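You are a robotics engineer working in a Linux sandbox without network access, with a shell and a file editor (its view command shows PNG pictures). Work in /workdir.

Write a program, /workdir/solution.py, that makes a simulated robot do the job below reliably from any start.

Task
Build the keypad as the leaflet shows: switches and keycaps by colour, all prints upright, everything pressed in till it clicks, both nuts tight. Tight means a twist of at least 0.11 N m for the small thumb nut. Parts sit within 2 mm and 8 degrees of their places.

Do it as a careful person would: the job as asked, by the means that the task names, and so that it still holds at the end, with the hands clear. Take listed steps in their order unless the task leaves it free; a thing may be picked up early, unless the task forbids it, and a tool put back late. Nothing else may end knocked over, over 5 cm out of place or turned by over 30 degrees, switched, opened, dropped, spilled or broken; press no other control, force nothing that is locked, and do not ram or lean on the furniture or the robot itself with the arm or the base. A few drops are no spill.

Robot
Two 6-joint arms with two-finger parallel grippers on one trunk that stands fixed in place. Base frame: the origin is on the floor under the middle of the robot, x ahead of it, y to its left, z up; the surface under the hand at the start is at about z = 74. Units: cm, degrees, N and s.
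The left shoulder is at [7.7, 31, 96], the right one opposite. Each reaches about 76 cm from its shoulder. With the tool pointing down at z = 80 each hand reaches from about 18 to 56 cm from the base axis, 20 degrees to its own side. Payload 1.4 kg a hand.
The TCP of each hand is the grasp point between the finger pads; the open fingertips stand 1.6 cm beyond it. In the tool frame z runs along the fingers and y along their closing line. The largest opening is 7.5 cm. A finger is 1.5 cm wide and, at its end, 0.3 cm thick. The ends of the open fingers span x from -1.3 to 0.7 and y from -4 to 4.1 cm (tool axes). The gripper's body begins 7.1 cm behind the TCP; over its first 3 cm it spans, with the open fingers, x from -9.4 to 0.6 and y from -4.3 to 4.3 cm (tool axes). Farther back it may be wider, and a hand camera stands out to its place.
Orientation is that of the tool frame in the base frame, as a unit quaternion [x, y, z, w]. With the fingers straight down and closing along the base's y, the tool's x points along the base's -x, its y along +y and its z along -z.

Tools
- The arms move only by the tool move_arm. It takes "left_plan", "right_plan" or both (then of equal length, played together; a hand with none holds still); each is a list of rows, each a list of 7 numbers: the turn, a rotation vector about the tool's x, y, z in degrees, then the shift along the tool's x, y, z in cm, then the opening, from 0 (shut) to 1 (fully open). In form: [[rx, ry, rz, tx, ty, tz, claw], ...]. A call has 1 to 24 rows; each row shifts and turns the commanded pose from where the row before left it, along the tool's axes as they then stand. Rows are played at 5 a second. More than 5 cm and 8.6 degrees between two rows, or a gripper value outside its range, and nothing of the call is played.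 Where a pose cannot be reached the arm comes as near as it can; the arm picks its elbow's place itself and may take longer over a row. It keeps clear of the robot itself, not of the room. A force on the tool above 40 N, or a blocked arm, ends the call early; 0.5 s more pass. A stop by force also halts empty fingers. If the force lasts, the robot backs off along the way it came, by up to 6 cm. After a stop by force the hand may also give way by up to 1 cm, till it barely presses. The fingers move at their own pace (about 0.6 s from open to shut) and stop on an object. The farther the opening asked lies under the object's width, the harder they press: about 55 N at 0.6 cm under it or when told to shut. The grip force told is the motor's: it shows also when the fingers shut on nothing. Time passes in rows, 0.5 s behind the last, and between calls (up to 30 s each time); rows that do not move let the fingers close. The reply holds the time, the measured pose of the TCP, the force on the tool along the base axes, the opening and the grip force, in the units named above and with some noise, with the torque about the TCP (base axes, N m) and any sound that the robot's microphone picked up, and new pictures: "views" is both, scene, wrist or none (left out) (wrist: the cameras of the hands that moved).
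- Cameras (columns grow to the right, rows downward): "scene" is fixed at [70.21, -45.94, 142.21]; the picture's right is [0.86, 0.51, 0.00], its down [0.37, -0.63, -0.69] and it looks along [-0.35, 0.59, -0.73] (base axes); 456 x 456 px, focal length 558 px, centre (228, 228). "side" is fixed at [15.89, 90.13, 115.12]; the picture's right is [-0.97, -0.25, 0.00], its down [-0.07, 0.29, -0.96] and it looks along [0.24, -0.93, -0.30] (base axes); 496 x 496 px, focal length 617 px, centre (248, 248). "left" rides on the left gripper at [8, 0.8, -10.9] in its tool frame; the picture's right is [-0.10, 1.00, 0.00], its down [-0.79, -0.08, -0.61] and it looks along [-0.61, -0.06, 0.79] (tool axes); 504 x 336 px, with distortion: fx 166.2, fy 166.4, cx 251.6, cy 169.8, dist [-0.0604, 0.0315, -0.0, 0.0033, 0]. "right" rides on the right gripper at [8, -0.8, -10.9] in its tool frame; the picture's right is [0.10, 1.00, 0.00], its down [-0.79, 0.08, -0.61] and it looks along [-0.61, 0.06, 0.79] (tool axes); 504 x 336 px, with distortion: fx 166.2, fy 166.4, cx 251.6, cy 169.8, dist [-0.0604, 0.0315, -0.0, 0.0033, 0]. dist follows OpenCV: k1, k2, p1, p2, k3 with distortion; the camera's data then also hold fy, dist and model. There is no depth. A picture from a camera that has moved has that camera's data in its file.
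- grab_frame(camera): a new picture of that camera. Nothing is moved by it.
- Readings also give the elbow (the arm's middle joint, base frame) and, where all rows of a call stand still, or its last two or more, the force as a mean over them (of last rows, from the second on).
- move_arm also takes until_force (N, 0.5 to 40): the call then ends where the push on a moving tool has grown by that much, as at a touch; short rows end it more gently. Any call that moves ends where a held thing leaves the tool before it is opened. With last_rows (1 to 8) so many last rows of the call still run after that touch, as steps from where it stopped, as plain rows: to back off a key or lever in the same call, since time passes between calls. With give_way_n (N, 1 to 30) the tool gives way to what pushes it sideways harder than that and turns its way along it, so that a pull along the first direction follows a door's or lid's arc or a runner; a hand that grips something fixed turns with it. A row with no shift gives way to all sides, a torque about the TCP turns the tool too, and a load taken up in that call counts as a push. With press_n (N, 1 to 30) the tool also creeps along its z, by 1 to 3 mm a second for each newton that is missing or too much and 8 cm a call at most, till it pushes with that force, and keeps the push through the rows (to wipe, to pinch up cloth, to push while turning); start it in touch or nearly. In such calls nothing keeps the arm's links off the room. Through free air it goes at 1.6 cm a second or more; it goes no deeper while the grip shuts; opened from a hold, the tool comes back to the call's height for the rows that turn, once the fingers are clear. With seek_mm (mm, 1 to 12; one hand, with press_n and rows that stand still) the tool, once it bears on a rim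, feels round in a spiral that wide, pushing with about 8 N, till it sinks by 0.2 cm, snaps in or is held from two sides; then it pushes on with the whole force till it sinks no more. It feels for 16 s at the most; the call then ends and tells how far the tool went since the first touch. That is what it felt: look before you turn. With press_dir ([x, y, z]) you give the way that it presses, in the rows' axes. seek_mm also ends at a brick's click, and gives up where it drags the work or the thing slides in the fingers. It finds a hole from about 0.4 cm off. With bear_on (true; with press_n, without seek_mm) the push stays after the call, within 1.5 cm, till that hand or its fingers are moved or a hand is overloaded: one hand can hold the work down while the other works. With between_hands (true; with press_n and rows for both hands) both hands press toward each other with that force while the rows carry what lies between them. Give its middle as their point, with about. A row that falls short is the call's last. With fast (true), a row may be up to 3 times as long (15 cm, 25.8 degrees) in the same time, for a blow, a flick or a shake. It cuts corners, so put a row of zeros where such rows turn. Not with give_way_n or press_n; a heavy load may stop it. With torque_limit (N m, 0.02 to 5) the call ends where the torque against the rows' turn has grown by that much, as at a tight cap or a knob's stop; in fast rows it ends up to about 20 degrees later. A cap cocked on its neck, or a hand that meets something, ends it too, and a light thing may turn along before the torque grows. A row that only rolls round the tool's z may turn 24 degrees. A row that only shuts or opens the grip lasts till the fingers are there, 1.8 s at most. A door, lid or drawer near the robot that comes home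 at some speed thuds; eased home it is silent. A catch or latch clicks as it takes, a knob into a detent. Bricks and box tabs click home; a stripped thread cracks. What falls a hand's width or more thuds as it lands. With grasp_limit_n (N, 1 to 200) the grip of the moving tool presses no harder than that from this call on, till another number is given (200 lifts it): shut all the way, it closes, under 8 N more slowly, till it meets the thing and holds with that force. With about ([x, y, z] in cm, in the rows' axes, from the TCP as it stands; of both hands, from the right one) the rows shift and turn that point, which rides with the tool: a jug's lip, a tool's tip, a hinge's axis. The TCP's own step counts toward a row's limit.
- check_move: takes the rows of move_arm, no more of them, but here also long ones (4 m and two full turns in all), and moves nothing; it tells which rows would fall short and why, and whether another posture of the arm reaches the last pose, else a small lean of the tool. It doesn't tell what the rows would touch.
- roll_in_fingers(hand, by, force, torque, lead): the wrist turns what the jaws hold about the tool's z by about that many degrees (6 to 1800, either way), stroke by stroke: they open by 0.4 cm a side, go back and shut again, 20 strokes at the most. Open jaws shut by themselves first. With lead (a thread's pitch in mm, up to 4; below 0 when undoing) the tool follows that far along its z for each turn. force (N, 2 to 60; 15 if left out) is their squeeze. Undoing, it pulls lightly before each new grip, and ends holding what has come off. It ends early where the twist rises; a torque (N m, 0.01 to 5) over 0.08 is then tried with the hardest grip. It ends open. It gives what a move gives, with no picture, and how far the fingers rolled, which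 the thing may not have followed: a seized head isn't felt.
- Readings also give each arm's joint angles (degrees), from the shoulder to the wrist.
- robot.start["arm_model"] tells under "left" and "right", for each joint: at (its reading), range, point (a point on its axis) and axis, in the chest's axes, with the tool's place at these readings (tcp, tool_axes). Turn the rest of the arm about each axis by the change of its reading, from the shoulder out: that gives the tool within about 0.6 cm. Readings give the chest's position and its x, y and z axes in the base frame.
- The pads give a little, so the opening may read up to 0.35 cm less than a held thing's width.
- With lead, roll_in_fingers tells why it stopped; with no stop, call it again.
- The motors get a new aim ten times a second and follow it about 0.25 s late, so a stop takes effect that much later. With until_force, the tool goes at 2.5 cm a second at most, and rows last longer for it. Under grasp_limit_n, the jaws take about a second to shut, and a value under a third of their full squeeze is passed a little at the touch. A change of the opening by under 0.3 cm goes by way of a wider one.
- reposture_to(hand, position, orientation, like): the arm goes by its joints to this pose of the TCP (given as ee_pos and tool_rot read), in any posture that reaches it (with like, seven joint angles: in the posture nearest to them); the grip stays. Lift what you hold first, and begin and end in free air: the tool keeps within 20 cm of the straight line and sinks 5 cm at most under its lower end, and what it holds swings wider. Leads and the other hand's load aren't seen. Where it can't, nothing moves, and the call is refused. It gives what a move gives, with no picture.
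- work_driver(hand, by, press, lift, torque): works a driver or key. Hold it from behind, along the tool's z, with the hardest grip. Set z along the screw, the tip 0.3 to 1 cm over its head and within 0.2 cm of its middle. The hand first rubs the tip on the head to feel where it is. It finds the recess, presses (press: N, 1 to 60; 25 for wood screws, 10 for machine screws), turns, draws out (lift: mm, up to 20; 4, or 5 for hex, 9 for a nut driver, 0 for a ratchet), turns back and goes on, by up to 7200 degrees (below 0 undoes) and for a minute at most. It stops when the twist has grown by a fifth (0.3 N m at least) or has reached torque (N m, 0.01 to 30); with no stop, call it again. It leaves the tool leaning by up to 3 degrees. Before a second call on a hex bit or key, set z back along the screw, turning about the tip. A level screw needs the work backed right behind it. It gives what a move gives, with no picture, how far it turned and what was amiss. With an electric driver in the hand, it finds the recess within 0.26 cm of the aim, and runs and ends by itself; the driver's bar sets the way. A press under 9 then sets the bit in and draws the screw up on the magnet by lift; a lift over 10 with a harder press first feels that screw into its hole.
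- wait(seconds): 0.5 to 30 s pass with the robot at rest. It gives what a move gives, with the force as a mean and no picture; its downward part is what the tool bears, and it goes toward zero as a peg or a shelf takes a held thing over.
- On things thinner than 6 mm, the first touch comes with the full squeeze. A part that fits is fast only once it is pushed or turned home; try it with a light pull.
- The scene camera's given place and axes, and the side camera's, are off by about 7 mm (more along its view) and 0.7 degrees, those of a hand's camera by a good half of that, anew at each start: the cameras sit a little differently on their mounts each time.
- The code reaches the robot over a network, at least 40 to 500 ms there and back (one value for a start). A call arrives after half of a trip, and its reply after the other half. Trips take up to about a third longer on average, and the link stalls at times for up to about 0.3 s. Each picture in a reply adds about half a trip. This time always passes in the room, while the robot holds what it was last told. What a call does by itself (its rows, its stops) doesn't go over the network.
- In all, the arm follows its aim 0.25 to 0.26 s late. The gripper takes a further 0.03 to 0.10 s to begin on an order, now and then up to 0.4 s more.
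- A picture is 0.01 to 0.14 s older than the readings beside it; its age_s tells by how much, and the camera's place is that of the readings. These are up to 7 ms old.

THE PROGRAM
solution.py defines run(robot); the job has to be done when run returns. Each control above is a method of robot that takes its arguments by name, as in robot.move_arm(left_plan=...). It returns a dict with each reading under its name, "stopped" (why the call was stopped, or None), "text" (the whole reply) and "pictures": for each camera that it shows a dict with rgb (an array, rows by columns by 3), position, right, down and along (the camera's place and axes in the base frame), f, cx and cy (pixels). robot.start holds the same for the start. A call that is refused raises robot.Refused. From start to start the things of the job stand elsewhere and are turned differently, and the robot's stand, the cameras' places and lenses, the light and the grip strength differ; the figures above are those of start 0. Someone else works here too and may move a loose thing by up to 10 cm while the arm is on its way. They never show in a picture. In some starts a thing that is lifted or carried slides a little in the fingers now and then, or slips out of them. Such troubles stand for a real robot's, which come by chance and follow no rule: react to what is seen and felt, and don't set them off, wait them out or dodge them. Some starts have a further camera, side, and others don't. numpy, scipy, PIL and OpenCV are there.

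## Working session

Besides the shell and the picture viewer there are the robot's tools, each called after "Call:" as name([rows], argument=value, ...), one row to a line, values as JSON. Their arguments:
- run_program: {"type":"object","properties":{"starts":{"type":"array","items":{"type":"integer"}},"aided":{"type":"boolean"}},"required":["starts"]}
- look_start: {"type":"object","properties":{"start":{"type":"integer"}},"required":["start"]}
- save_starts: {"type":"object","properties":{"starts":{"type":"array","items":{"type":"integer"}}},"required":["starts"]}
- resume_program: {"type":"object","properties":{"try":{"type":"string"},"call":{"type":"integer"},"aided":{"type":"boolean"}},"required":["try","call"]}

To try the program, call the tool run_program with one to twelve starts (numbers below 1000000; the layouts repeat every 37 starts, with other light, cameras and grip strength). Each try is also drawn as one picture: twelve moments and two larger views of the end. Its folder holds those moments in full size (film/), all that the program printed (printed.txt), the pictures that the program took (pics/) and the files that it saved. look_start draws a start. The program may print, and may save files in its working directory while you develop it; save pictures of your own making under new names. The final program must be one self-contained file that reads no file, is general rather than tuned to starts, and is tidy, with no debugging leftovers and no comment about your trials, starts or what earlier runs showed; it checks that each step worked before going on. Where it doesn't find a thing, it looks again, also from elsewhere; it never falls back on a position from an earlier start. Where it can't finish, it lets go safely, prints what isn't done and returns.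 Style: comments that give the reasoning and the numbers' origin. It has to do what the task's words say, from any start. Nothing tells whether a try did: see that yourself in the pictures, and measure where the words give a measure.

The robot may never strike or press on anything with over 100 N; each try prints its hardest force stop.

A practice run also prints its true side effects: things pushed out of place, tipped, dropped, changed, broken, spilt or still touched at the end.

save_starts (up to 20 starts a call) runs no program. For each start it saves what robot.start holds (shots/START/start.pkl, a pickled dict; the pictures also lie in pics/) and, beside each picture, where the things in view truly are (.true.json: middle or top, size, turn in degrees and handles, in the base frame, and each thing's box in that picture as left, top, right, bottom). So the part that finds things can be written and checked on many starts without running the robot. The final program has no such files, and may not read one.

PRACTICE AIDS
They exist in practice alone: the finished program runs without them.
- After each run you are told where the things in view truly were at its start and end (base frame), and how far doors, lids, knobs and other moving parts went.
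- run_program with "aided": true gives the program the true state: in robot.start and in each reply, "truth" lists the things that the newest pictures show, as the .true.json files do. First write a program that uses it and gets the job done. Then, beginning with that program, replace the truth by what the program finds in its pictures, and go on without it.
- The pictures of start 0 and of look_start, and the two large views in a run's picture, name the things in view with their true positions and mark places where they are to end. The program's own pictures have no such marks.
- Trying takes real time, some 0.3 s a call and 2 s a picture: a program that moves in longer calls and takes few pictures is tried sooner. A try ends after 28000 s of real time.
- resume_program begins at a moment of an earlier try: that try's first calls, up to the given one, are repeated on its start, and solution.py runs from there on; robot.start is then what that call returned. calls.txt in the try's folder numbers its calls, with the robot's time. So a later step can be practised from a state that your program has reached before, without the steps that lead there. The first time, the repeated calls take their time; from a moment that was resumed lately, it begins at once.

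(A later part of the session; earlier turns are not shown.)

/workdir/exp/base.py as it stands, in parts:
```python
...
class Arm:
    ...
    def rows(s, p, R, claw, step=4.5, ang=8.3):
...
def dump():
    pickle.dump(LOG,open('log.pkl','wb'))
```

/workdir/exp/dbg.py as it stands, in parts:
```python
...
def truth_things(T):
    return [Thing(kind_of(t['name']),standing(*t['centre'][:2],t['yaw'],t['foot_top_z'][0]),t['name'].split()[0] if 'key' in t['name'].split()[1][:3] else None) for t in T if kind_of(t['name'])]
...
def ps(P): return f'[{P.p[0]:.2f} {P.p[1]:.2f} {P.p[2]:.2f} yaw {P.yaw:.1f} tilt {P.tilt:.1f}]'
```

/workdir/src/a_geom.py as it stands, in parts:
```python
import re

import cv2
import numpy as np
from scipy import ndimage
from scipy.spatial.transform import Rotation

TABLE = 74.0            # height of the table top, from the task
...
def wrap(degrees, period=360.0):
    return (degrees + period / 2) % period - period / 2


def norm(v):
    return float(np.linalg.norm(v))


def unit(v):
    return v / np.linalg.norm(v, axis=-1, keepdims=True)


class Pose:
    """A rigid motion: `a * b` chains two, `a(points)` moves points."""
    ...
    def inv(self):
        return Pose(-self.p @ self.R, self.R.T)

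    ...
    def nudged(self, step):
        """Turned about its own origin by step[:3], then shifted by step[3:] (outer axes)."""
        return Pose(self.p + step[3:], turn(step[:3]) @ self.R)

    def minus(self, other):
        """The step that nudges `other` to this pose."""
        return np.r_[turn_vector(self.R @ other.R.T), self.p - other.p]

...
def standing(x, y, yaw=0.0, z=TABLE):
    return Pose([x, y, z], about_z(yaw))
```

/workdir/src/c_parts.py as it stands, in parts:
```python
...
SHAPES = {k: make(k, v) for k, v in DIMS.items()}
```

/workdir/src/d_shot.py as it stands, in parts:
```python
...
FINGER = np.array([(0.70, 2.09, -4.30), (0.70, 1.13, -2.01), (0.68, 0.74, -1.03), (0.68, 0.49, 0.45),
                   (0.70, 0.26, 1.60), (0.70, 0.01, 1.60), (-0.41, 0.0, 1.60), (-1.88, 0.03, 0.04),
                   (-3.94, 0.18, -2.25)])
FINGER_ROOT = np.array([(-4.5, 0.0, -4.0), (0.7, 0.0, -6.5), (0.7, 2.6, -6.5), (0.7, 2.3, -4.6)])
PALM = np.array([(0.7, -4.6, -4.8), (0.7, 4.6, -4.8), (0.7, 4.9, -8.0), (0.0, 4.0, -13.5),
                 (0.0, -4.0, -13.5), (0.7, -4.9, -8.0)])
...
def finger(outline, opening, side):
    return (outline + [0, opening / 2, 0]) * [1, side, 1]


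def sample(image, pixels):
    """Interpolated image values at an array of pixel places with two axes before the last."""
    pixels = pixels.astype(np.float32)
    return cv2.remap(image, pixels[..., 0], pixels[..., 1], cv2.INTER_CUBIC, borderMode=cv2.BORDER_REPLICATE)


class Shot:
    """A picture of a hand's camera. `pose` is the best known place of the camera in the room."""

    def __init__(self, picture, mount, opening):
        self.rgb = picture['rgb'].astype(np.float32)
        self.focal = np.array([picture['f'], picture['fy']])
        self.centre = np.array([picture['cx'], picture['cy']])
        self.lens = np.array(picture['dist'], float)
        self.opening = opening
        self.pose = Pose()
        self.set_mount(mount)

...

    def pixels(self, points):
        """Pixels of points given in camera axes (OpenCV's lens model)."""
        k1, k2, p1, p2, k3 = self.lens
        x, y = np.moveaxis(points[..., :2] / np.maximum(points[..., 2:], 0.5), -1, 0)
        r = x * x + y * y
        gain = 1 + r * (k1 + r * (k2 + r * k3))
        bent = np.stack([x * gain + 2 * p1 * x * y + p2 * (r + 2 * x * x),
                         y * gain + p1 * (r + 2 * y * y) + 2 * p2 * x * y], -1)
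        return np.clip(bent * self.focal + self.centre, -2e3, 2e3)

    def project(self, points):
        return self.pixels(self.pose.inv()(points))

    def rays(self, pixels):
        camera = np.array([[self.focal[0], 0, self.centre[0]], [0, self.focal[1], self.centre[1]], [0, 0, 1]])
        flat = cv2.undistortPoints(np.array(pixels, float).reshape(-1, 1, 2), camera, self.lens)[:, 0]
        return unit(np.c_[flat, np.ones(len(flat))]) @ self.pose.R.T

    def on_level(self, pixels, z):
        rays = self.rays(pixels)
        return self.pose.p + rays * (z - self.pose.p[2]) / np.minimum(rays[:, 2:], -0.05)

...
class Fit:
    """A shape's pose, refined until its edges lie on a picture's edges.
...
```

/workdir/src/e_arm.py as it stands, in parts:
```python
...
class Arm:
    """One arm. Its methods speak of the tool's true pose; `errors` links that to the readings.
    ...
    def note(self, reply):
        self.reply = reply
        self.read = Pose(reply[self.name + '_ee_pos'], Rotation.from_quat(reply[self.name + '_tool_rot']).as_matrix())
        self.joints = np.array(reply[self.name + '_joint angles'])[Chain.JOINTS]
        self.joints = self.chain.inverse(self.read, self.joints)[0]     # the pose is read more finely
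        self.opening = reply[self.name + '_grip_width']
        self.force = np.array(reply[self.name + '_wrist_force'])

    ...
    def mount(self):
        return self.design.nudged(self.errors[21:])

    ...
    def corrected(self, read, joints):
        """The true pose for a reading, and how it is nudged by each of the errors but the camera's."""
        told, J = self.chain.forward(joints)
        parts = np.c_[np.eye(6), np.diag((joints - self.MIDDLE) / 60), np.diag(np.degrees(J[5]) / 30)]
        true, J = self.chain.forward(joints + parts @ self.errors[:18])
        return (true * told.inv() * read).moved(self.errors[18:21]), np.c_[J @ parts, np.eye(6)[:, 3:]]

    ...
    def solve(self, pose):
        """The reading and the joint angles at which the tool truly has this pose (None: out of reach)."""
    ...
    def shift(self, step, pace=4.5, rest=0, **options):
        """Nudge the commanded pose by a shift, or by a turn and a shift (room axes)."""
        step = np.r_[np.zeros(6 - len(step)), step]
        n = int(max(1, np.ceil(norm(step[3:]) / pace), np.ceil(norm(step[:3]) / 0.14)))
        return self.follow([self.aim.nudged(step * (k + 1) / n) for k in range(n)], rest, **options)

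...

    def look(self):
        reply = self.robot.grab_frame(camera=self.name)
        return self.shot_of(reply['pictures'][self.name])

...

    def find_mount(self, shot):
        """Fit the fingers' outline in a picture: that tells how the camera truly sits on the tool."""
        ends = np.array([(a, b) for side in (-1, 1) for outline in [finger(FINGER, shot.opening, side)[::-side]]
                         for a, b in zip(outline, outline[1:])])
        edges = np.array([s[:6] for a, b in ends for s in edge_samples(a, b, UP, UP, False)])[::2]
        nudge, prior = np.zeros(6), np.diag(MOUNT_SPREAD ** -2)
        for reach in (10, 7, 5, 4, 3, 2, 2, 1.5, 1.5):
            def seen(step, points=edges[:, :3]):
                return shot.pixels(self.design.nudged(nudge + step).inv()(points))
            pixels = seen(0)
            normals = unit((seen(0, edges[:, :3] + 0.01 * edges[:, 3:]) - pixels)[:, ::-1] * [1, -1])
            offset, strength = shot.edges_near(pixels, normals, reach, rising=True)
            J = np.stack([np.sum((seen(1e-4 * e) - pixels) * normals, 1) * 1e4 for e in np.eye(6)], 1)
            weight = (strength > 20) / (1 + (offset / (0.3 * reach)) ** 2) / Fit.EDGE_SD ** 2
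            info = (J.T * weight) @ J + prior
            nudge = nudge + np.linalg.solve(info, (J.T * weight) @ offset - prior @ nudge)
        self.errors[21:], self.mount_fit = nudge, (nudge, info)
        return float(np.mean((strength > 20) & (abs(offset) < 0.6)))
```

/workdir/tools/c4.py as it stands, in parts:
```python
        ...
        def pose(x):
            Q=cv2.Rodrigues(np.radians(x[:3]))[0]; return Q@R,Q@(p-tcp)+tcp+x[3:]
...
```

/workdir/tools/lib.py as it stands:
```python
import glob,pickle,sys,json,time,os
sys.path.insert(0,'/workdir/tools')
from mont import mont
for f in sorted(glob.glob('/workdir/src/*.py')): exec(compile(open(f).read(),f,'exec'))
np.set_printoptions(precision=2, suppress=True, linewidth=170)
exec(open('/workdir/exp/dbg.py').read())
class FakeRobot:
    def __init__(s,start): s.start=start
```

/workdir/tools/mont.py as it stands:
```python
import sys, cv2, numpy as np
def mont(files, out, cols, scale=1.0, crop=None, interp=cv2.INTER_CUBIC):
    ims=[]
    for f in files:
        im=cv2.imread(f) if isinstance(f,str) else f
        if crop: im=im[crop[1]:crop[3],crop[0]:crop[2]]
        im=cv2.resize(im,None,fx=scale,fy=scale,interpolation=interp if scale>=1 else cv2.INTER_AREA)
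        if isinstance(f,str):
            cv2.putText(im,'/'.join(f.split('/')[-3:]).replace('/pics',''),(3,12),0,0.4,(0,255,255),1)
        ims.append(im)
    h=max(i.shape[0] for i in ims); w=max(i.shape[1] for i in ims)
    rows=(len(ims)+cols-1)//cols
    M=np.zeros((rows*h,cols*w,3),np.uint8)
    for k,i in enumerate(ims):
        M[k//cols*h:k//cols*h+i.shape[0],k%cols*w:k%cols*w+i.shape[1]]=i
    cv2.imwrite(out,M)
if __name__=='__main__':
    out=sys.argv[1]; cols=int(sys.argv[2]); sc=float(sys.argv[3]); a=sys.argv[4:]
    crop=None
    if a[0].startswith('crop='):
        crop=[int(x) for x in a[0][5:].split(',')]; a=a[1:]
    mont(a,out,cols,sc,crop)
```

View /workdir/v/a.png

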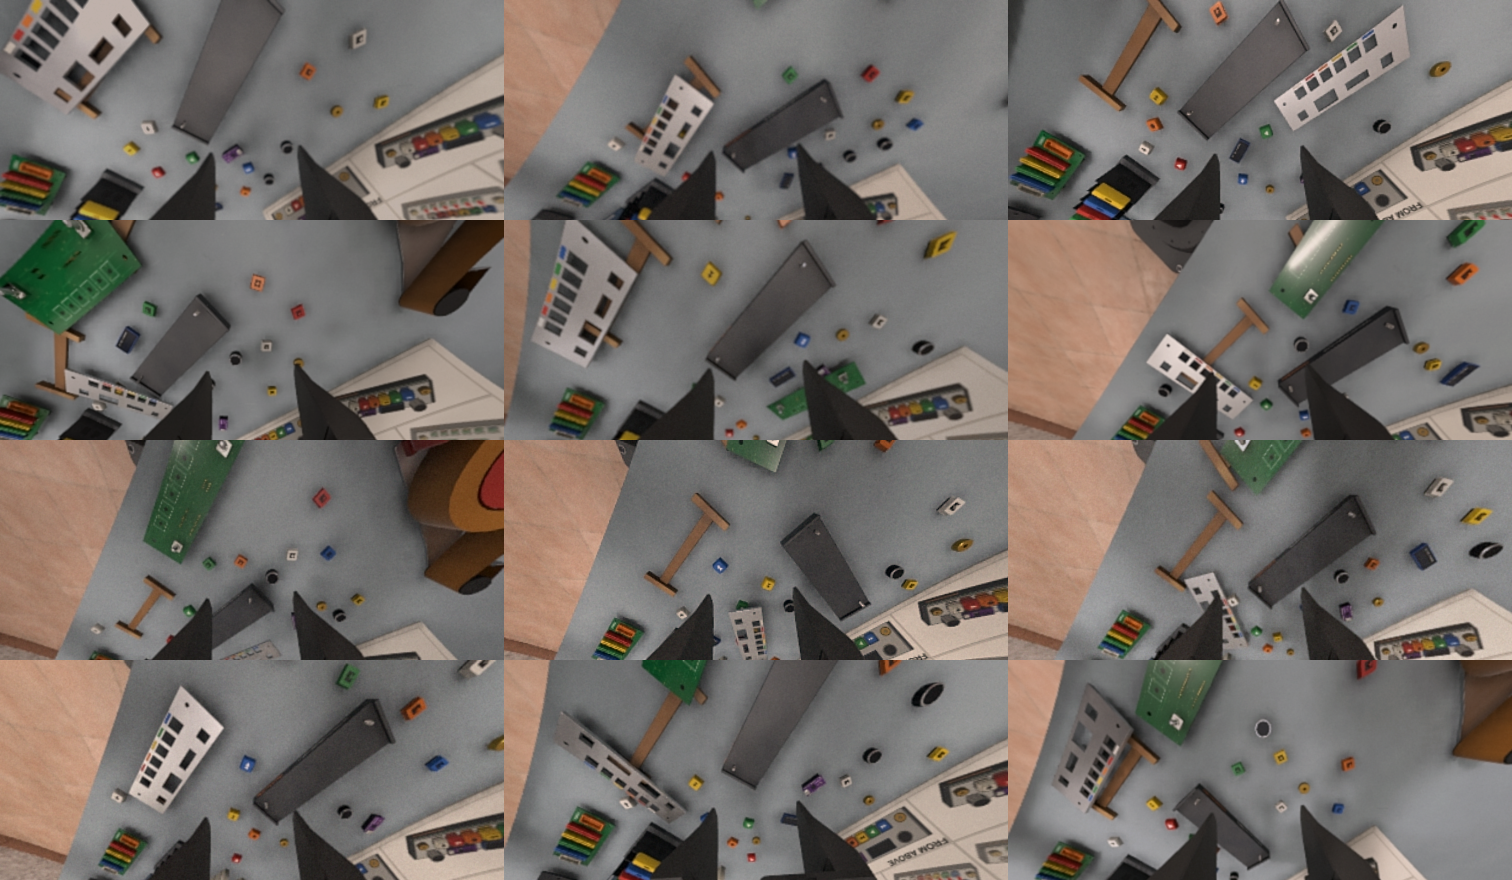

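```bash
cd /workdir; cp -r src src_v1; cat > src/f_world.py <<'EOF'


# ---------------------------------------------------------------- what is where

UPRIGHT = np.array([0.002, 0.002, 1.0, 3.0, 3.0, 0.01])     # spread of a thing that stands on the table
ANYHOW = np.array([0.3, 0.3, 1.0, 3.0, 3.0, 1.5])           # and of one that may lie on something
SLIP = np.r_[np.full(3, 0.003), np.full(3, 0.07)]           # what the arm's model leaves unexplained


class Thing:
    """A part, the keypad, or a mere spot of colour. `first` is its pose before the newest sightings."""

    def __init__(self, kind, pose, colour=None, spread=None):
        self.kind, self.colour, self.shape = kind, colour, SHAPES.get(kind)
        self.name = f'{colour} {kind}' if kind in ('switch', 'cap') else kind
        self.spread = np.array(spread) if spread else ANYHOW if kind in ('board', 'plate') else UPRIGHT
        self.pose = self.first = pose
        self.shots = []


def lever(offset):
    """Carries a nudge about one point over to a point that far from it."""
    x, y, z = offset
    A = np.eye(6)
    A[3:, :3] = [[0, z, -y], [-z, 0, x], [y, -x, 0]]
    return A


def both(R):
    return np.kron(np.eye(2), R)


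class Sighting:
    """A thing's pose as one picture tells it, kept in the camera's axes. info and pull are the
    curvature and the slope of the picture's evidence at that pose."""

    def __init__(self, shot, thing, pose, info, pull=np.zeros(6)):
        self.shot, self.thing, self.pose = shot, thing, shot.pose.inv() * pose
        B = both(shot.pose.R)
        self.info, self.pull, self.misfit = B.T @ info @ B, B.T @ pull, 0.0


class Map:
    """The arms' errors and the things' poses, estimated together (an iterated Kalman filter).
    The things are the marks by which the arms are calibrated, better with every picture."""

    def __init__(self, arms):
        self.arms, self.things = arms, []
        self.covariance = block_diag(*[block for arm in arms
                                       for block in (np.diag(Arm.SPREAD ** 2), arm.mount_covariance)])
        self.first = {arm: arm.errors.copy() for arm in arms}

    def places(self, shots=()):
        ends = np.cumsum([27] * len(self.arms) + [6] * (len(self.things) + len(shots)))
        return {key: np.arange(a, b) for key, a, b in zip([*self.arms, *self.things, *shots], [0, *ends], ends)}

    def add(self, thing):
        thing.first = thing.pose
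        self.things.append(thing)
        self.covariance = block_diag(self.covariance, np.diag(thing.spread ** 2))

    def drop(self, thing):
        if thing in self.things:
            index = self.places()[thing]
            self.covariance = np.delete(np.delete(self.covariance, index, 0), index, 1)
            self.things.remove(thing)

    def loosen(self, key, spread):
        """Allow that a thing has moved by about so much since it was last seen."""
        index = self.places()[key]
        self.covariance[index, index] += np.square(spread)

    def adjust(self, sightings, rounds=3, keep=False):
        """Move all estimates to agree with the sightings. keep: count these as known from now on."""
        shots = list(dict.fromkeys(s.shot for s in sightings))
        at, known = self.places(shots), len(self.covariance)
        prior = block_diag(np.linalg.inv(self.covariance), *[np.diag(SLIP ** -2)] * len(shots))
        for k in range(rounds):
            H, rates = prior.copy(), {shot: shot.locate() for shot in shots}
            g = prior @ np.concatenate([self.first[arm] - arm.errors for arm in self.arms]
                                       + [t.first.minus(t.pose) for t in self.things] + [-s.slip for s in shots])
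            for s in sightings:
                J = both(s.shot.pose.R.T) @ np.c_[np.eye(6), -lever(s.thing.pose.p - s.shot.pose.p) @ rates[s.shot]]
                miss = s.pose.minus(s.shot.pose.inv() * s.thing.pose)
                s.misfit = max(0.0, miss @ s.info @ miss + 2 * miss @ s.pull)
                weight = 1 / (1 + s.misfit / (20 * 4 ** (rounds - 1 - k)))      # false sightings fade out
                index = np.r_[at[s.thing], at[s.shot.arm], at[s.shot]]
                H[np.ix_(index, index)] += weight * J.T @ s.info @ J
                g[index] += weight * J.T @ (s.info @ miss + s.pull)
            step = np.linalg.solve(H, g)
            for arm in self.arms:
                arm.errors += step[at[arm]]
            for thing in self.things:
                thing.pose = thing.pose.nudged(step[at[thing]])
            for shot in shots:
                shot.slip = shot.slip + step[at[shot]]
        for shot in shots:
            shot.locate()
        if keep:
            self.covariance = np.linalg.inv(H)[:known, :known]
            self.first = {arm: arm.errors.copy() for arm in self.arms}
            for thing in self.things:
                thing.first = thing.pose


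# ---------------------------------------------------------------- a first calibration, by spots of colour

def table_colour(shots):
    """The table's colour to one camera: the commonest colour in the middle of the work space."""
    grid = np.array([(x, y, TABLE) for x in np.arange(30, 56, 0.7) for y in np.arange(-18, 22, 0.7)])
    colours = np.log(5 + np.vstack([sample(cv2.blur(shot.rgb, (3, 3)), pixels[None])[0][shot.clear(pixels, 3)]
                                    for shot in shots for pixels in [shot.project(grid)]]).clip(0))
    centre = np.median(colours, 0)
    for radius in (0.15, 0.1, 0.07):
        off = colours - centre
        centre = np.median(colours[np.linalg.norm(off - 0.7 * off.mean(1, keepdims=True), axis=1) < radius], 0)
    return np.exp(centre) - 5


def tints(colours):
    """Two numbers for hue and saturation and one for brightness, of colours that were divided
    by the table's. The 0.15 keeps the grain of dark things from counting as colour."""
    r, g, b = np.moveaxis(colours, -1, 0)
    level = (r + g + b) / 3 + 0.15
    return np.stack([(r - g) / 2 ** 0.5 / level, (r + g - 2 * b) / 6 ** 0.5 / level, np.log(level / 1.15)], -1)


def spots(shot):
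    """(pixel, hue) of the small coloured patches that stand alone on the table."""
    tint = tints(cv2.GaussianBlur(shot.colours, (0, 0), 0.8))
    strength = np.hypot(tint[..., 0], tint[..., 1])
    found = []
    for outline in cv2.findContours((strength > 0.2).astype(np.uint8), cv2.RETR_EXTERNAL, cv2.CHAIN_APPROX_NONE)[0]:
        outline = outline[:, 0].astype(float)
        if not 12 < len(outline) < 150 or not shot.clear(outline, 2.5).all():
            continue
        middle = cv2.convexHull(outline.astype(np.float32))
        moments = cv2.moments(middle)
        middle = np.array([moments['m10'], moments['m01']]) / max(moments['m00'], 1e-6)
        sides = cv2.minAreaRect(shot.on_level(outline, SPOT_HEIGHT)[:, :2].astype(np.float32))[1]
        around = sample(tint, (middle + 1.9 * (outline - middle))[None])[0]
        on_table = (np.hypot(around[:, 0], around[:, 1]) < 0.08) & (abs(around[:, 2] + 0.1) < 0.35)
        if 1.2 < min(sides) and max(sides) < 3.6 and on_table.mean() > 0.6 and shot.rays(middle)[0, 2] < -0.55:
            hue = sample(tint, (middle + 0.6 * (outline - middle))[None])[0, :, :2].mean(0)
            found.append((middle, unit(hue)))
    return found


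SPOT_HEIGHT = TABLE + 0.55


def calibrate(arms, shots):
    """Bring the arms' errors down to a few millimetres, by matching spots from picture to picture."""
    world, sightings = Map(arms), []
    seen = {shot: spots(shot) for shot in shots}

    def match(shot, slack):
        shot.locate()
        if not seen[shot]:
            return []
        pixels, hues = map(np.array, zip(*seen[shot]))
        places, marks = shot.on_level(pixels, SPOT_HEIGHT), list(world.things)
        offsets = np.array([m.pose.p for m in marks]).reshape(1, -1, 3) - places[:, None]
        offsets[hues @ np.array([m.colour for m in marks]).reshape(-1, 2).T < 0.95] = 99
        # An arm that is 6 degrees off shifts all spots alike, by up to 3 cm: the pairs vote on that shift.
        shifts = np.vstack([np.zeros(3), offsets[np.linalg.norm(offsets, axis=2) < slack]])
        apart = np.linalg.norm(offsets - shifts[:, None, None], axis=3)
        votes = np.exp(-apart.min(2, initial=9) ** 2).sum(1) - 0.15 * np.linalg.norm(shifts, axis=1)
        found = []
        for place, hue, distances in zip(places, hues, apart[np.argmax(votes)]):
            if distances.min(initial=9) < 0.6 + 0.2 * slack:
                mark = marks[np.argmin(distances)]
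            else:
                mark = Thing('spot', Pose(place + shifts[np.argmax(votes)]), hue, [1, 1, 1, 5, 5, 0.15])
                world.add(mark)
            ray = place - shot.pose.p
            across = (np.eye(3) - np.outer(unit(ray), unit(ray))) / (0.004 * norm(ray)) ** 2
            found.append(Sighting(shot, mark, Pose(place), block_diag(np.zeros((3, 3)), across)))
        return found

    for shot in shots:
        sightings += match(shot, 6.0)
        world.adjust(sightings)
    for mark in list(world.things):
        world.drop(mark)
    sightings = [s for shot in shots for s in match(shot, 1.0)]
    world.adjust(sightings)
    return world, sightings
EOF
python - <<'EOF'
import re
p='/workdir/src/a_geom.py'; s=open(p).read()
s=s.replace("from scipy import ndimage\n","from scipy import fft, ndimage\nfrom scipy.linalg import block_diag\n"); open(p,'w').write(s)
p='/workdir/src/d_shot.py'; s=open(p).read()
old=s[s.index('    def __init__(self, picture, mount, opening):'):s.index('    def pixels(self, points):')]
new='''    def __init__(self, picture, arm):
        self.rgb = picture['rgb'].astype(np.float32)
        self.focal = np.array([picture['f'], picture['fy']])
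        self.centre = np.array([picture['cx'], picture['cy']])
        self.lens = np.array(picture['dist'], float)
        self.arm, self.read, self.joints, self.opening = arm, arm.read, arm.joints, arm.opening
        self.slip = np.zeros(6)
        self.locate()
        self.mask_gripper()

    def locate(self):
        """Work out the camera's pose anew. Tells how the arm's errors and the slip nudge it."""
        tool, J = self.arm.corrected(self.read, self.joints)
        self.pose = tool.nudged(self.slip) * self.arm.mount
        A = lever(self.pose.p - tool.p)
        return np.c_[A @ J, both(tool.R), A]

    def mask_gripper(self):
        clear = np.zeros(self.rgb.shape[:2], np.uint8)
        clear[2:-2, 2:-2] = 1
        outline = np.vstack([FINGER, FINGER_ROOT])
        for corners in (finger(outline, self.opening, -1), finger(outline, self.opening, 1), PALM):
            pixels = self.pixels(self.arm.mount.inv()(corners))
            cv2.fillPoly(clear, [np.round(pixels * 16).astype(np.int32)], 0, shift=4)
        self.clearance = cv2.distanceTransform(clear, cv2.DIST_L2, 3)

    @property
    def colours(self):
        """The picture divided by the table's colour, which takes out the camera's cast and gain."""
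        return self.rgb / self.arm.table_colour.astype(np.float32)

'''
s=s.replace(old,new); open(p,'w').write(s)
p='/workdir/src/e_arm.py'; s=open(p).read()
old=s[s.index('    def look(self):'):s.index('    def find_mount(self, shot):')]
s=s.replace(old,'''    def shoot(self):
        return Shot(self.robot.grab_frame(camera=self.name)['pictures'][self.name], self)

''')
s=s.replace('''    def find_mount(self, shot):
        """Fit the fingers' outline in a picture: that tells how the camera truly sits on the tool."""
''','''    def find_mount(self, shots):
        """Fit the open fingers' outline: that tells how the camera truly sits on the tool.
        In the mean of several pictures the fingers stay sharp and the background evens out."""
        shot = copy.copy(shots[0])
        shot.rgb = np.mean([s.rgb for s in shots], 0)
''')
s=s.replace("self.errors[21:], self.mount_fit = nudge, (nudge, info)","self.errors[21:], self.mount_covariance = nudge, np.linalg.inv(info)")
open(p,'w').write(s)
p='/workdir/src/a_geom.py'; s=open(p).read(); s=s.replace("import re\n","import copy\n"); open(p,'w').write(s)
EOF
cat > tools/data.py <<'EOF'
exec(open('/workdir/tools/lib.py').read())
STARTS=(37,38,39,40,41,42,43,44,46,47,48,49)
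def load(s):
    L,T=pickle.load(open(f'/workdir/runs/019_start{s}/log.pkl','rb')); st=L[0]['rep']; rob=FakeRobot(st)
    arms=[Arm(rob,n) for n in('left','right')]; shots=[]
    for e in L:
        if 'arm' in e:
            a=arms[e['arm']=='right']; a.note(e['rep']); sh=Shot(e['pic'],a); sh.tag=e['tag']; shots.append(sh)
    for a in arms:
        mine=[s for s in shots[:14] if s.arm is a]; a.share=a.find_mount(mine); a.table_colour=table_colour(mine)
    for sh in shots: sh.mask_gripper(); sh.locate()
    return arms,shots,st['truth'],T
def rigid2(A,B):
    a,b=A.mean(0),B.mean(0); U,_,V=np.linalg.svd((B-b).T@(A-a)); R=U@V; return R,b-R@a
EOF
cat > tools/s3.py <<'EOF'
exec(open('/workdir/tools/data.py').read())
for s in STARTS:
    arms,shots,T,_=load(s); t0=time.time(); order=[3,4,5,2,1,6,0]; W,S=calibrate(arms,[shots[k] for k in order]+[shots[7+k] for k in order]); t=time.time()-t0
    n={m:sum(q.thing is m for q in S) for m in W.things}; M=np.array([m.pose.p for m in W.things if n[m]>=3]); P=np.array([t['centre'] for t in T[3:]])
    d=np.linalg.norm(M[:,None,:2]-P[None,:,:2],axis=2); ok=d.min(1)<1.8; A=M[ok,:2]; B=P[d.argmin(1)[ok],:2]; R,o=rigid2(A,B); r=A@R.T+o-B
    print(s,[round(a.share,2) for a in arms],'t %.1f'%t,'per shot',[sum(q.shot is sh for q in S) for sh in shots[:14]],'marks',len(M),'/',len(n),'bad',sum(q.misfit>15 for q in S),'res %.2f max %.2f'%(r.std(),abs(r).max()),'gauge',(B-A).mean(0),'scale %.3f'%(A.std(0).sum()/B.std(0).sum()),'z %.2f'%M[ok,2].mean())
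EOF
python tools/s3.py
```

```text
37 [1.0, 1.0] t 0.5 per shot [4, 5, 6, 10, 9, 3, 7, 6, 3, 7, 9, 5, 9, 8] marks 15 / 20 bad 0 res 0.17 max 0.33 gauge [-0.08 -0.22] scale 1.015 z 74.54
38 [1.0, 1.0] t 0.4 per shot [4, 6, 5, 5, 3, 4, 6, 3, 3, 4, 7, 7, 3, 5] marks 10 / 14 bad 0 res 0.09 max 0.19 gauge [-1.48  0.6 ] scale 1.006 z 74.54
39 [1.0, 0.98] t 0.4 per shot [7, 4, 5, 7, 7, 5, 5, 6, 0, 1, 8, 5, 4, 5] marks 10 / 14 bad 0 res 0.08 max 0.13 gauge [ 1.54 -0.01] scale 1.013 z 74.51
40 [1.0, 1.0] t 0.4 per shot [3, 0, 2, 4, 7, 5, 5, 6, 5, 4, 9, 6, 4, 6] marks 10 / 14 bad 0 res 0.10 max 0.18 gauge [0.41 0.13] scale 1.005 z 74.55
41 [1.0, 1.0] t 0.5 per shot [5, 4, 6, 6, 6, 7, 6, 5, 4, 6, 10, 8, 4, 6] marks 13 / 18 bad 0 res 0.14 max 0.32 gauge [0.05 0.22] scale 1.011 z 74.52
42 [1.0, 1.0] t 0.4 per shot [5, 7, 4, 6, 3, 3, 2, 0, 5, 5, 3, 1, 0, 4] marks 9 / 14 bad 0 res 0.10 max 0.17 gauge [0.79 0.31] scale 1.007 z 74.54
43 [1.0, 1.0] t 0.4 per shot [1, 5, 6, 6, 5, 3, 5, 4, 5, 6, 6, 6, 6, 2] marks 11 / 13 bad 0 res 0.12 max 0.27 gauge [-0.11 -1.05] scale 1.009 z 74.54
44 [1.0, 1.0] t 0.4 per shot [4, 6, 5, 5, 2, 2, 5, 1, 2, 4, 4, 1, 3, 3] marks 8 / 13 bad 0 res 0.13 max 0.22 gauge [1.06 0.26] scale 1.012 z 74.53
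46 [1.0, 1.0] t 0.4 per shot [1, 7, 5, 5, 1, 3, 4, 2, 4, 6, 5, 4, 2, 4] marks 10 / 14 bad 0 res 0.13 max 0.23 gauge [-0.01 -0.45] scale 1.015 z 74.55
47 [1.0, 1.0] t 0.4 per shot [5, 7, 6, 8, 3, 4, 6, 2, 2, 4, 3, 2, 2, 5] marks 9 / 14 bad 0 res 0.12 max 0.23 gauge [0.09 1.21] scale 1.012 z 74.54
48 [1.0, 0.98] t 0.4 per shot [4, 7, 2, 7, 6, 2, 5, 2, 4, 5, 5, 4, 4, 6] marks 9 / 16 bad 0 res 0.17 max 0.34 gauge [0.04 0.03] scale 1.016 z 74.55
49 [1.0, 0.98] t 0.5 per shot [3, 4, 5, 7, 7, 5, 5, 4, 4, 6, 9, 10, 5, 5] marks 12 / 14 bad 0 res 0.13 max 0.23 gauge [ 0.72 -0.13] scale 1.010 z 74.54
```

```bash
cd /workdir; sed -i 's/^SPOT_HEIGHT = TABLE + 0.55/SPOT_HEIGHT = TABLE + 0.7/' src/f_world.py; cat > src/fa_find.py <<'EOF'


# ---------------------------------------------------------------- finding the parts

CELL = 0.15                                     # cm per pixel of a top view
CORNER, CELLS = np.array([12.0, -45.0]), (440, 600)     # it covers all that either hand can reach


def fuse(shots, points, sharpness=6):
    """The colours at an array of points, as a mean that favours near and steep views, and its weight."""
    total, weights = np.zeros(points.shape, np.float32), np.full(points.shape[:2], 1e-12, np.float32)
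    for shot in shots:
        seen = shot.pose.inv()(points).astype(np.float32)
        pixels = shot.pixels(seen)
        height = shot.pose.p[2] - points[..., 2]
        nearness = np.sum(seen * seen, -1) ** -0.5
        weight = shot.clear(pixels, 2.5) * (seen[..., 2] > 3) * (height * nearness) ** sharpness * (20 * nearness) ** 2
        total += sample(shot.colours, pixels) * weight[..., None]
        weights += weight
    return total / weights[..., None], weights


def top_view(shots, z):
    cells = np.moveaxis(np.indices(CELLS), 0, -1)
    colours, weights = fuse(shots, np.dstack([CORNER + CELL * cells, np.full(CELLS, z)]))
    colours[weights < 0.003] = 1
    return colours
EOF
cat >> tools/data.py <<'EOF'
def cal(s):
    arms,shots,T,TT=load(s); order=[3,4,5,2,1,6,0]; W,S=calibrate(arms,[shots[k] for k in order]+[shots[7+k] for k in order])
    n={m:sum(q.thing is m for q in S) for m in W.things}; M=np.array([m.pose.p for m in W.things if n[m]>=3]); P=np.array([t['centre'] for t in T[3:]])
    d=np.linalg.norm(M[:,None,:2]-P[None,:,:2],axis=2); ok=d.min(1)<2.0; R,o=rigid2(P[d.argmin(1)[ok],:2],M[ok,:2]); G=Pose([*o,0],block_diag(R,1))
    for sh in shots[14:]: sh.locate()
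    return arms,shots,T,G,W
EOF
cat > tools/s4.py <<'EOF'
exec(open('/workdir/tools/data.py').read())
ims=[]
for s in (37,40,41,43,46,48):
    arms,shots,T,G,W=cal(s); t0=time.time(); v=top_view(shots[:14],75.0); print(time.time()-t0); ims.append(np.clip(v[::-1,::-1,::-1]*130,0,255).astype(np.uint8).copy())
mont(ims,'v/a.png',2,1.25)
EOF
python tools/s4.py
```

```text
0.3330681324005127
0.3391270637512207
0.3684520721435547
0.35022497177124023
0.34948086738586426
0.33676743507385254
```

View /workdir/v/a.png

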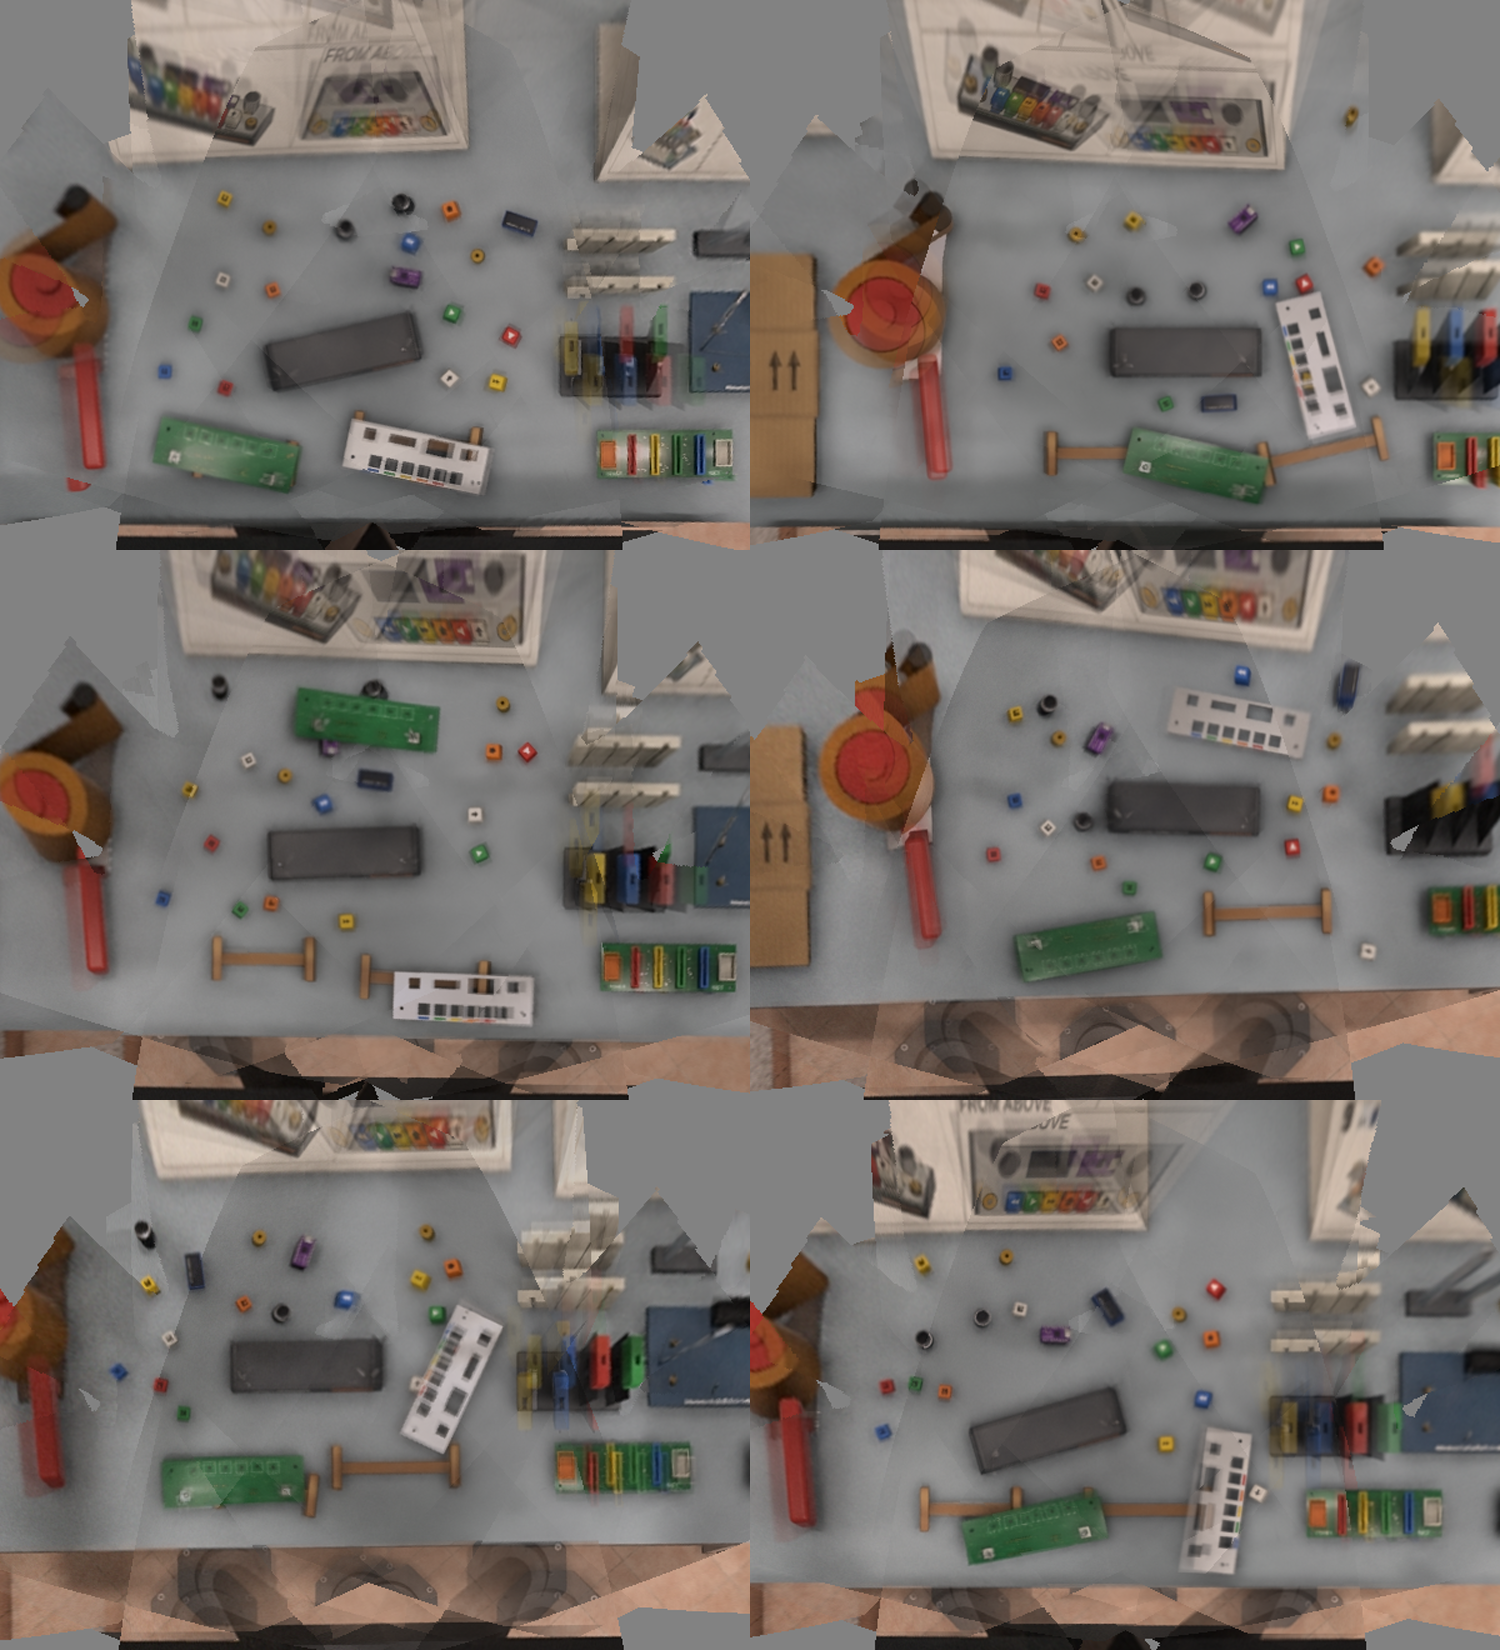

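```bash
cd /workdir; cat > tools/s5.py <<'EOF'
exec(open('/workdir/tools/data.py').read())
g=np.arange(-2.4,2.41,0.04); X,Y=np.meshgrid(g,-g); rows={}
TOP=dict(cap=1.05,switch=1.1,nut=1.06,knob=1.47,display=1.23,controller=1.23)
for s in STARTS:
    arms,shots,T,G,W=cal(s)
    for i,th in enumerate(truth_things(T)):
        if th.kind not in TOP or i in(5,6): continue
        P=G*th.pose; best=sorted(shots[:14],key=lambda q:norm(q.pose.p-P.p)+99*(not q.clear(q.project(P.p),8)))[0]
        f=Fit(best,th.shape,P,[1e-3,1e-3,0.01,0.2,0.2,0.01],4.5)
        v=fuse(shots[:14],f.pose(np.dstack([X,Y,0*X+TOP[th.kind]])))[0]; rows.setdefault(th.name,[]).append(v)
ims=[]
for k,v in rows.items():
    ims+=[np.clip(x[:,:,::-1]*130,0,255).astype(np.uint8).copy() for x in v+[np.median(v,0)]]
mont(ims,'v/a.png',13,1.0); pickle.dump(rows,open('v/tops.pkl','wb')); print(list(rows))
EOF
python tools/s5.py
```

```text
['nut', 'knob', 'display', 'controller', 'blue switch', 'blue cap', 'green switch', 'green cap', 'yellow switch', 'yellow cap', 'orange switch']
```

View /workdir/v/a.png

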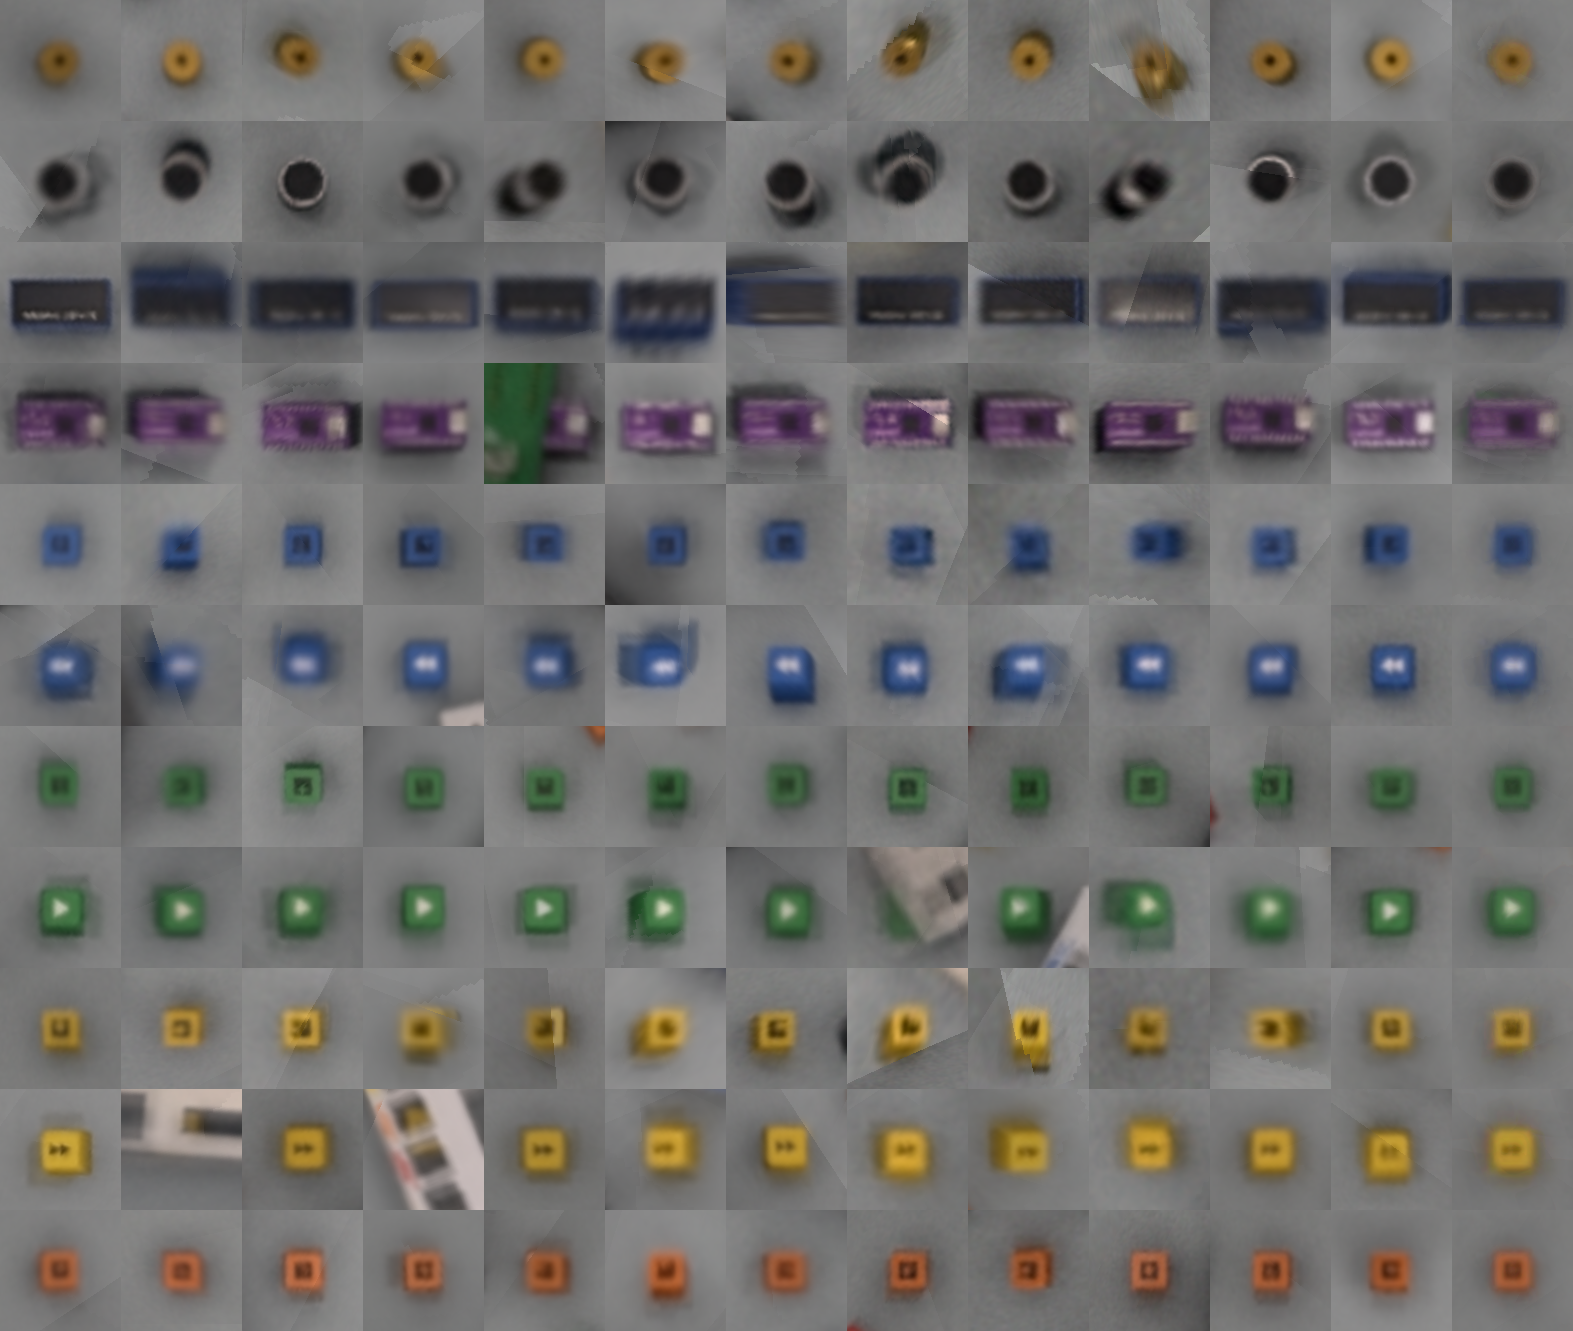

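```bash
cd /workdir; cat > tools/s6.py <<'EOF'
exec(open('/workdir/tools/data.py').read())
g=np.arange(-1.2,1.21,0.02); X,Y=np.meshgrid(g,-g); rows={}
TOP=dict(cap=1.05,display=1.23,controller=1.23)
for s in STARTS:
    arms,shots,T,G,W=cal(s)
    for t,th in zip(T,truth_things(T)):
        for sh in shots[14:]:
            if sh.tag==t['name']:
                P=G*th.pose; f=Fit(sh,th.shape,P,[1e-3,1e-3,0.03,0.3,0.3,0.05],6); k=1 if th.kind=='cap' else 1.8
                if f.share<0.5: continue
                v=fuse([sh],f.pose(np.dstack([X*k,Y*k,0*X+TOP[th.kind]])))[0]; rows.setdefault(th.name,[]).append(v); break
ims=[]
for k,v in rows.items():
    ims+=[np.clip(x[:,:,::-1]*130,0,255).astype(np.uint8).copy() for x in v+[0*v[0]]*(12-len(v))+[np.median(v,0)]]
mont(ims,'v/a.png',13,1.0); pickle.dump(rows,open('v/tops.pkl','wb')); print(list(rows))
EOF
python tools/s6.py; ls v/*.png pics | head -60
```

```text
['display', 'controller', 'blue cap', 'green cap', 'yellow cap']
v/a.png
v/b.png
v/c.png
v/tex_board.png
v/tex_plate.png

pics:
```

View /workdir/v/a.png

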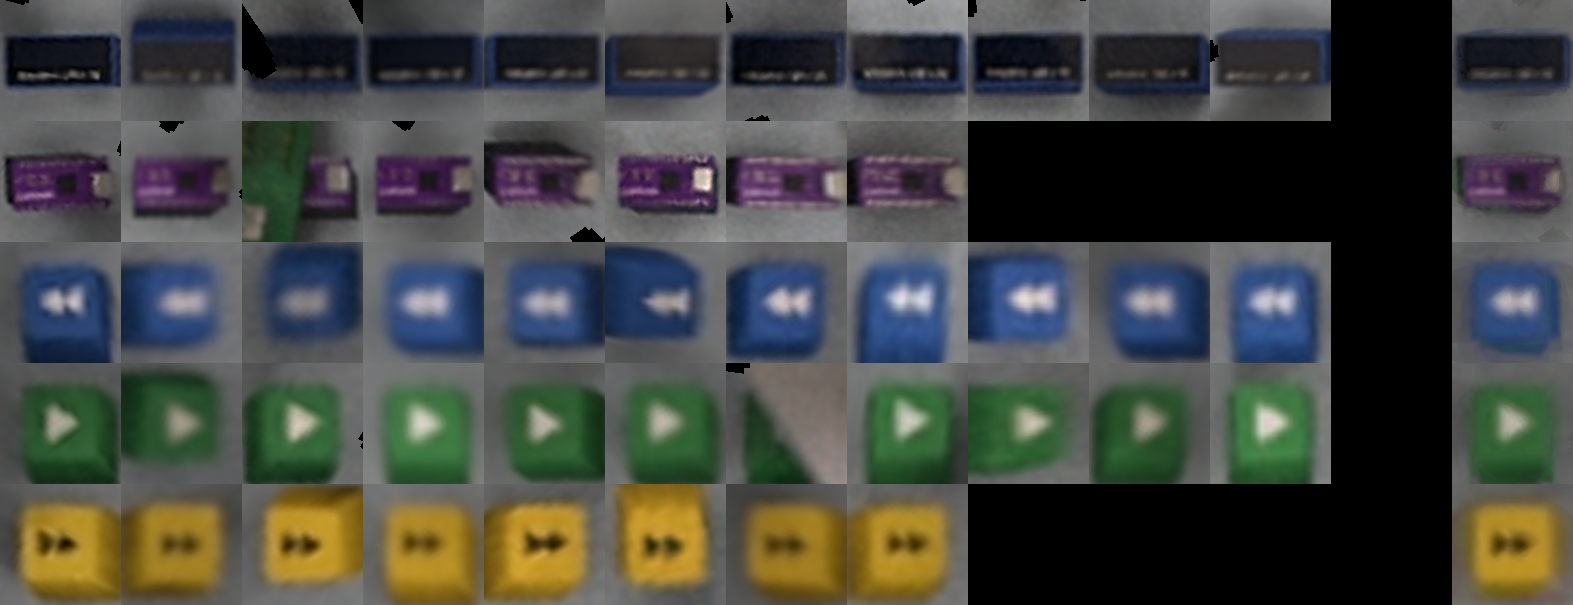

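```bash
cd /workdir; cat > tools/s7.py <<'EOF'
exec(open('/workdir/tools/data.py').read())
L=pickle.load(open('runs/007_start0/log.pkl','rb')); st=L[0]['rep']; rob=FakeRobot(st); E=pickle.load(open('v/err0.pkl','rb'))
arms={n:Arm(rob,n) for n in('left','right')}; shots=[]
for n,a in arms.items(): a.errors=E[n]
for e in L:
    if 'arm' in e and e['rep'].get('pictures') and e['arm'] in e['rep']['pictures']:
        a=arms[e['arm']]; a.note(e['rep']); sh=Shot(e['rep']['pictures'][e['arm']],a); sh.tag=e['tag']; shots.append(sh)
for a in arms.values(): a.table_colour=table_colour([s for s in shots if s.arm is a])
g=np.arange(-1.0,1.01,0.0125); X,Y=np.meshgrid(g,-g); ims=[]
for p in((52.7,-9.3),(37.6,-16.4),(32.5,-9.0),(48.8,-4.4),(40.4,-9.4),(32.1,-14.7)):
    out=[]
    for sh in sorted(shots,key=lambda q:norm(q.pose.p-[*p,75]))[:12]:
        if not sh.clear(sh.project(np.array([*p,75])),10): continue
        f=max((Fit(sh,SHAPES['cap'],standing(*p,y),[1e-3,1e-3,0.3,0.6,0.6,0.05],9) for y in(-20,10,40)),key=lambda f:f.count)
        if f.share>0.55: out.append(fuse([sh],(standing(*f.pose.p[:2],wrap(f.pose.yaw-10,90)-80,f.pose.p[2]))(np.dstack([X,Y,0*X+1.05])))[0]); print(p,ps(f.pose),round(norm(sh.pose.p-f.pose.p),1)) if len(out)==1 else 0
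    out=out[:6]; ims+=[np.clip(x[:,:,::-1]*130,0,255).astype(np.uint8).copy() for x in out+[np.zeros((*X.shape,3))]*(6-len(out))]
mont(ims,'v/a.png',6,1.0)
# leaflet
L,T=pickle.load(open('runs/019_start41/log.pkl','rb')); im=[e for e in L if e['tag']=='survey'][9]['pic']['rgb'][:150,:90,::-1]
cv2.imwrite('v/b.png',cv2.resize(np.rot90(im,-1).copy(),None,fx=7,fy=7,interpolation=cv2.INTER_CUBIC))
EOF
python tools/s7.py
```

```text
(52.7, -9.3) [52.70 -9.11 73.98 yaw 20.0 tilt 0.0] 14.1
(37.6, -16.4) [37.52 -16.23 73.98 yaw -27.5 tilt 0.0] 12.2
(32.5, -9.0) [32.48 -9.11 74.01 yaw -43.3 tilt 0.0] 12.6
(48.8, -4.4) [48.77 -4.21 74.02 yaw -24.5 tilt 0.0] 10.5
(40.4, -9.4) [40.29 -9.40 73.99 yaw -21.5 tilt 0.0] 10.0
```

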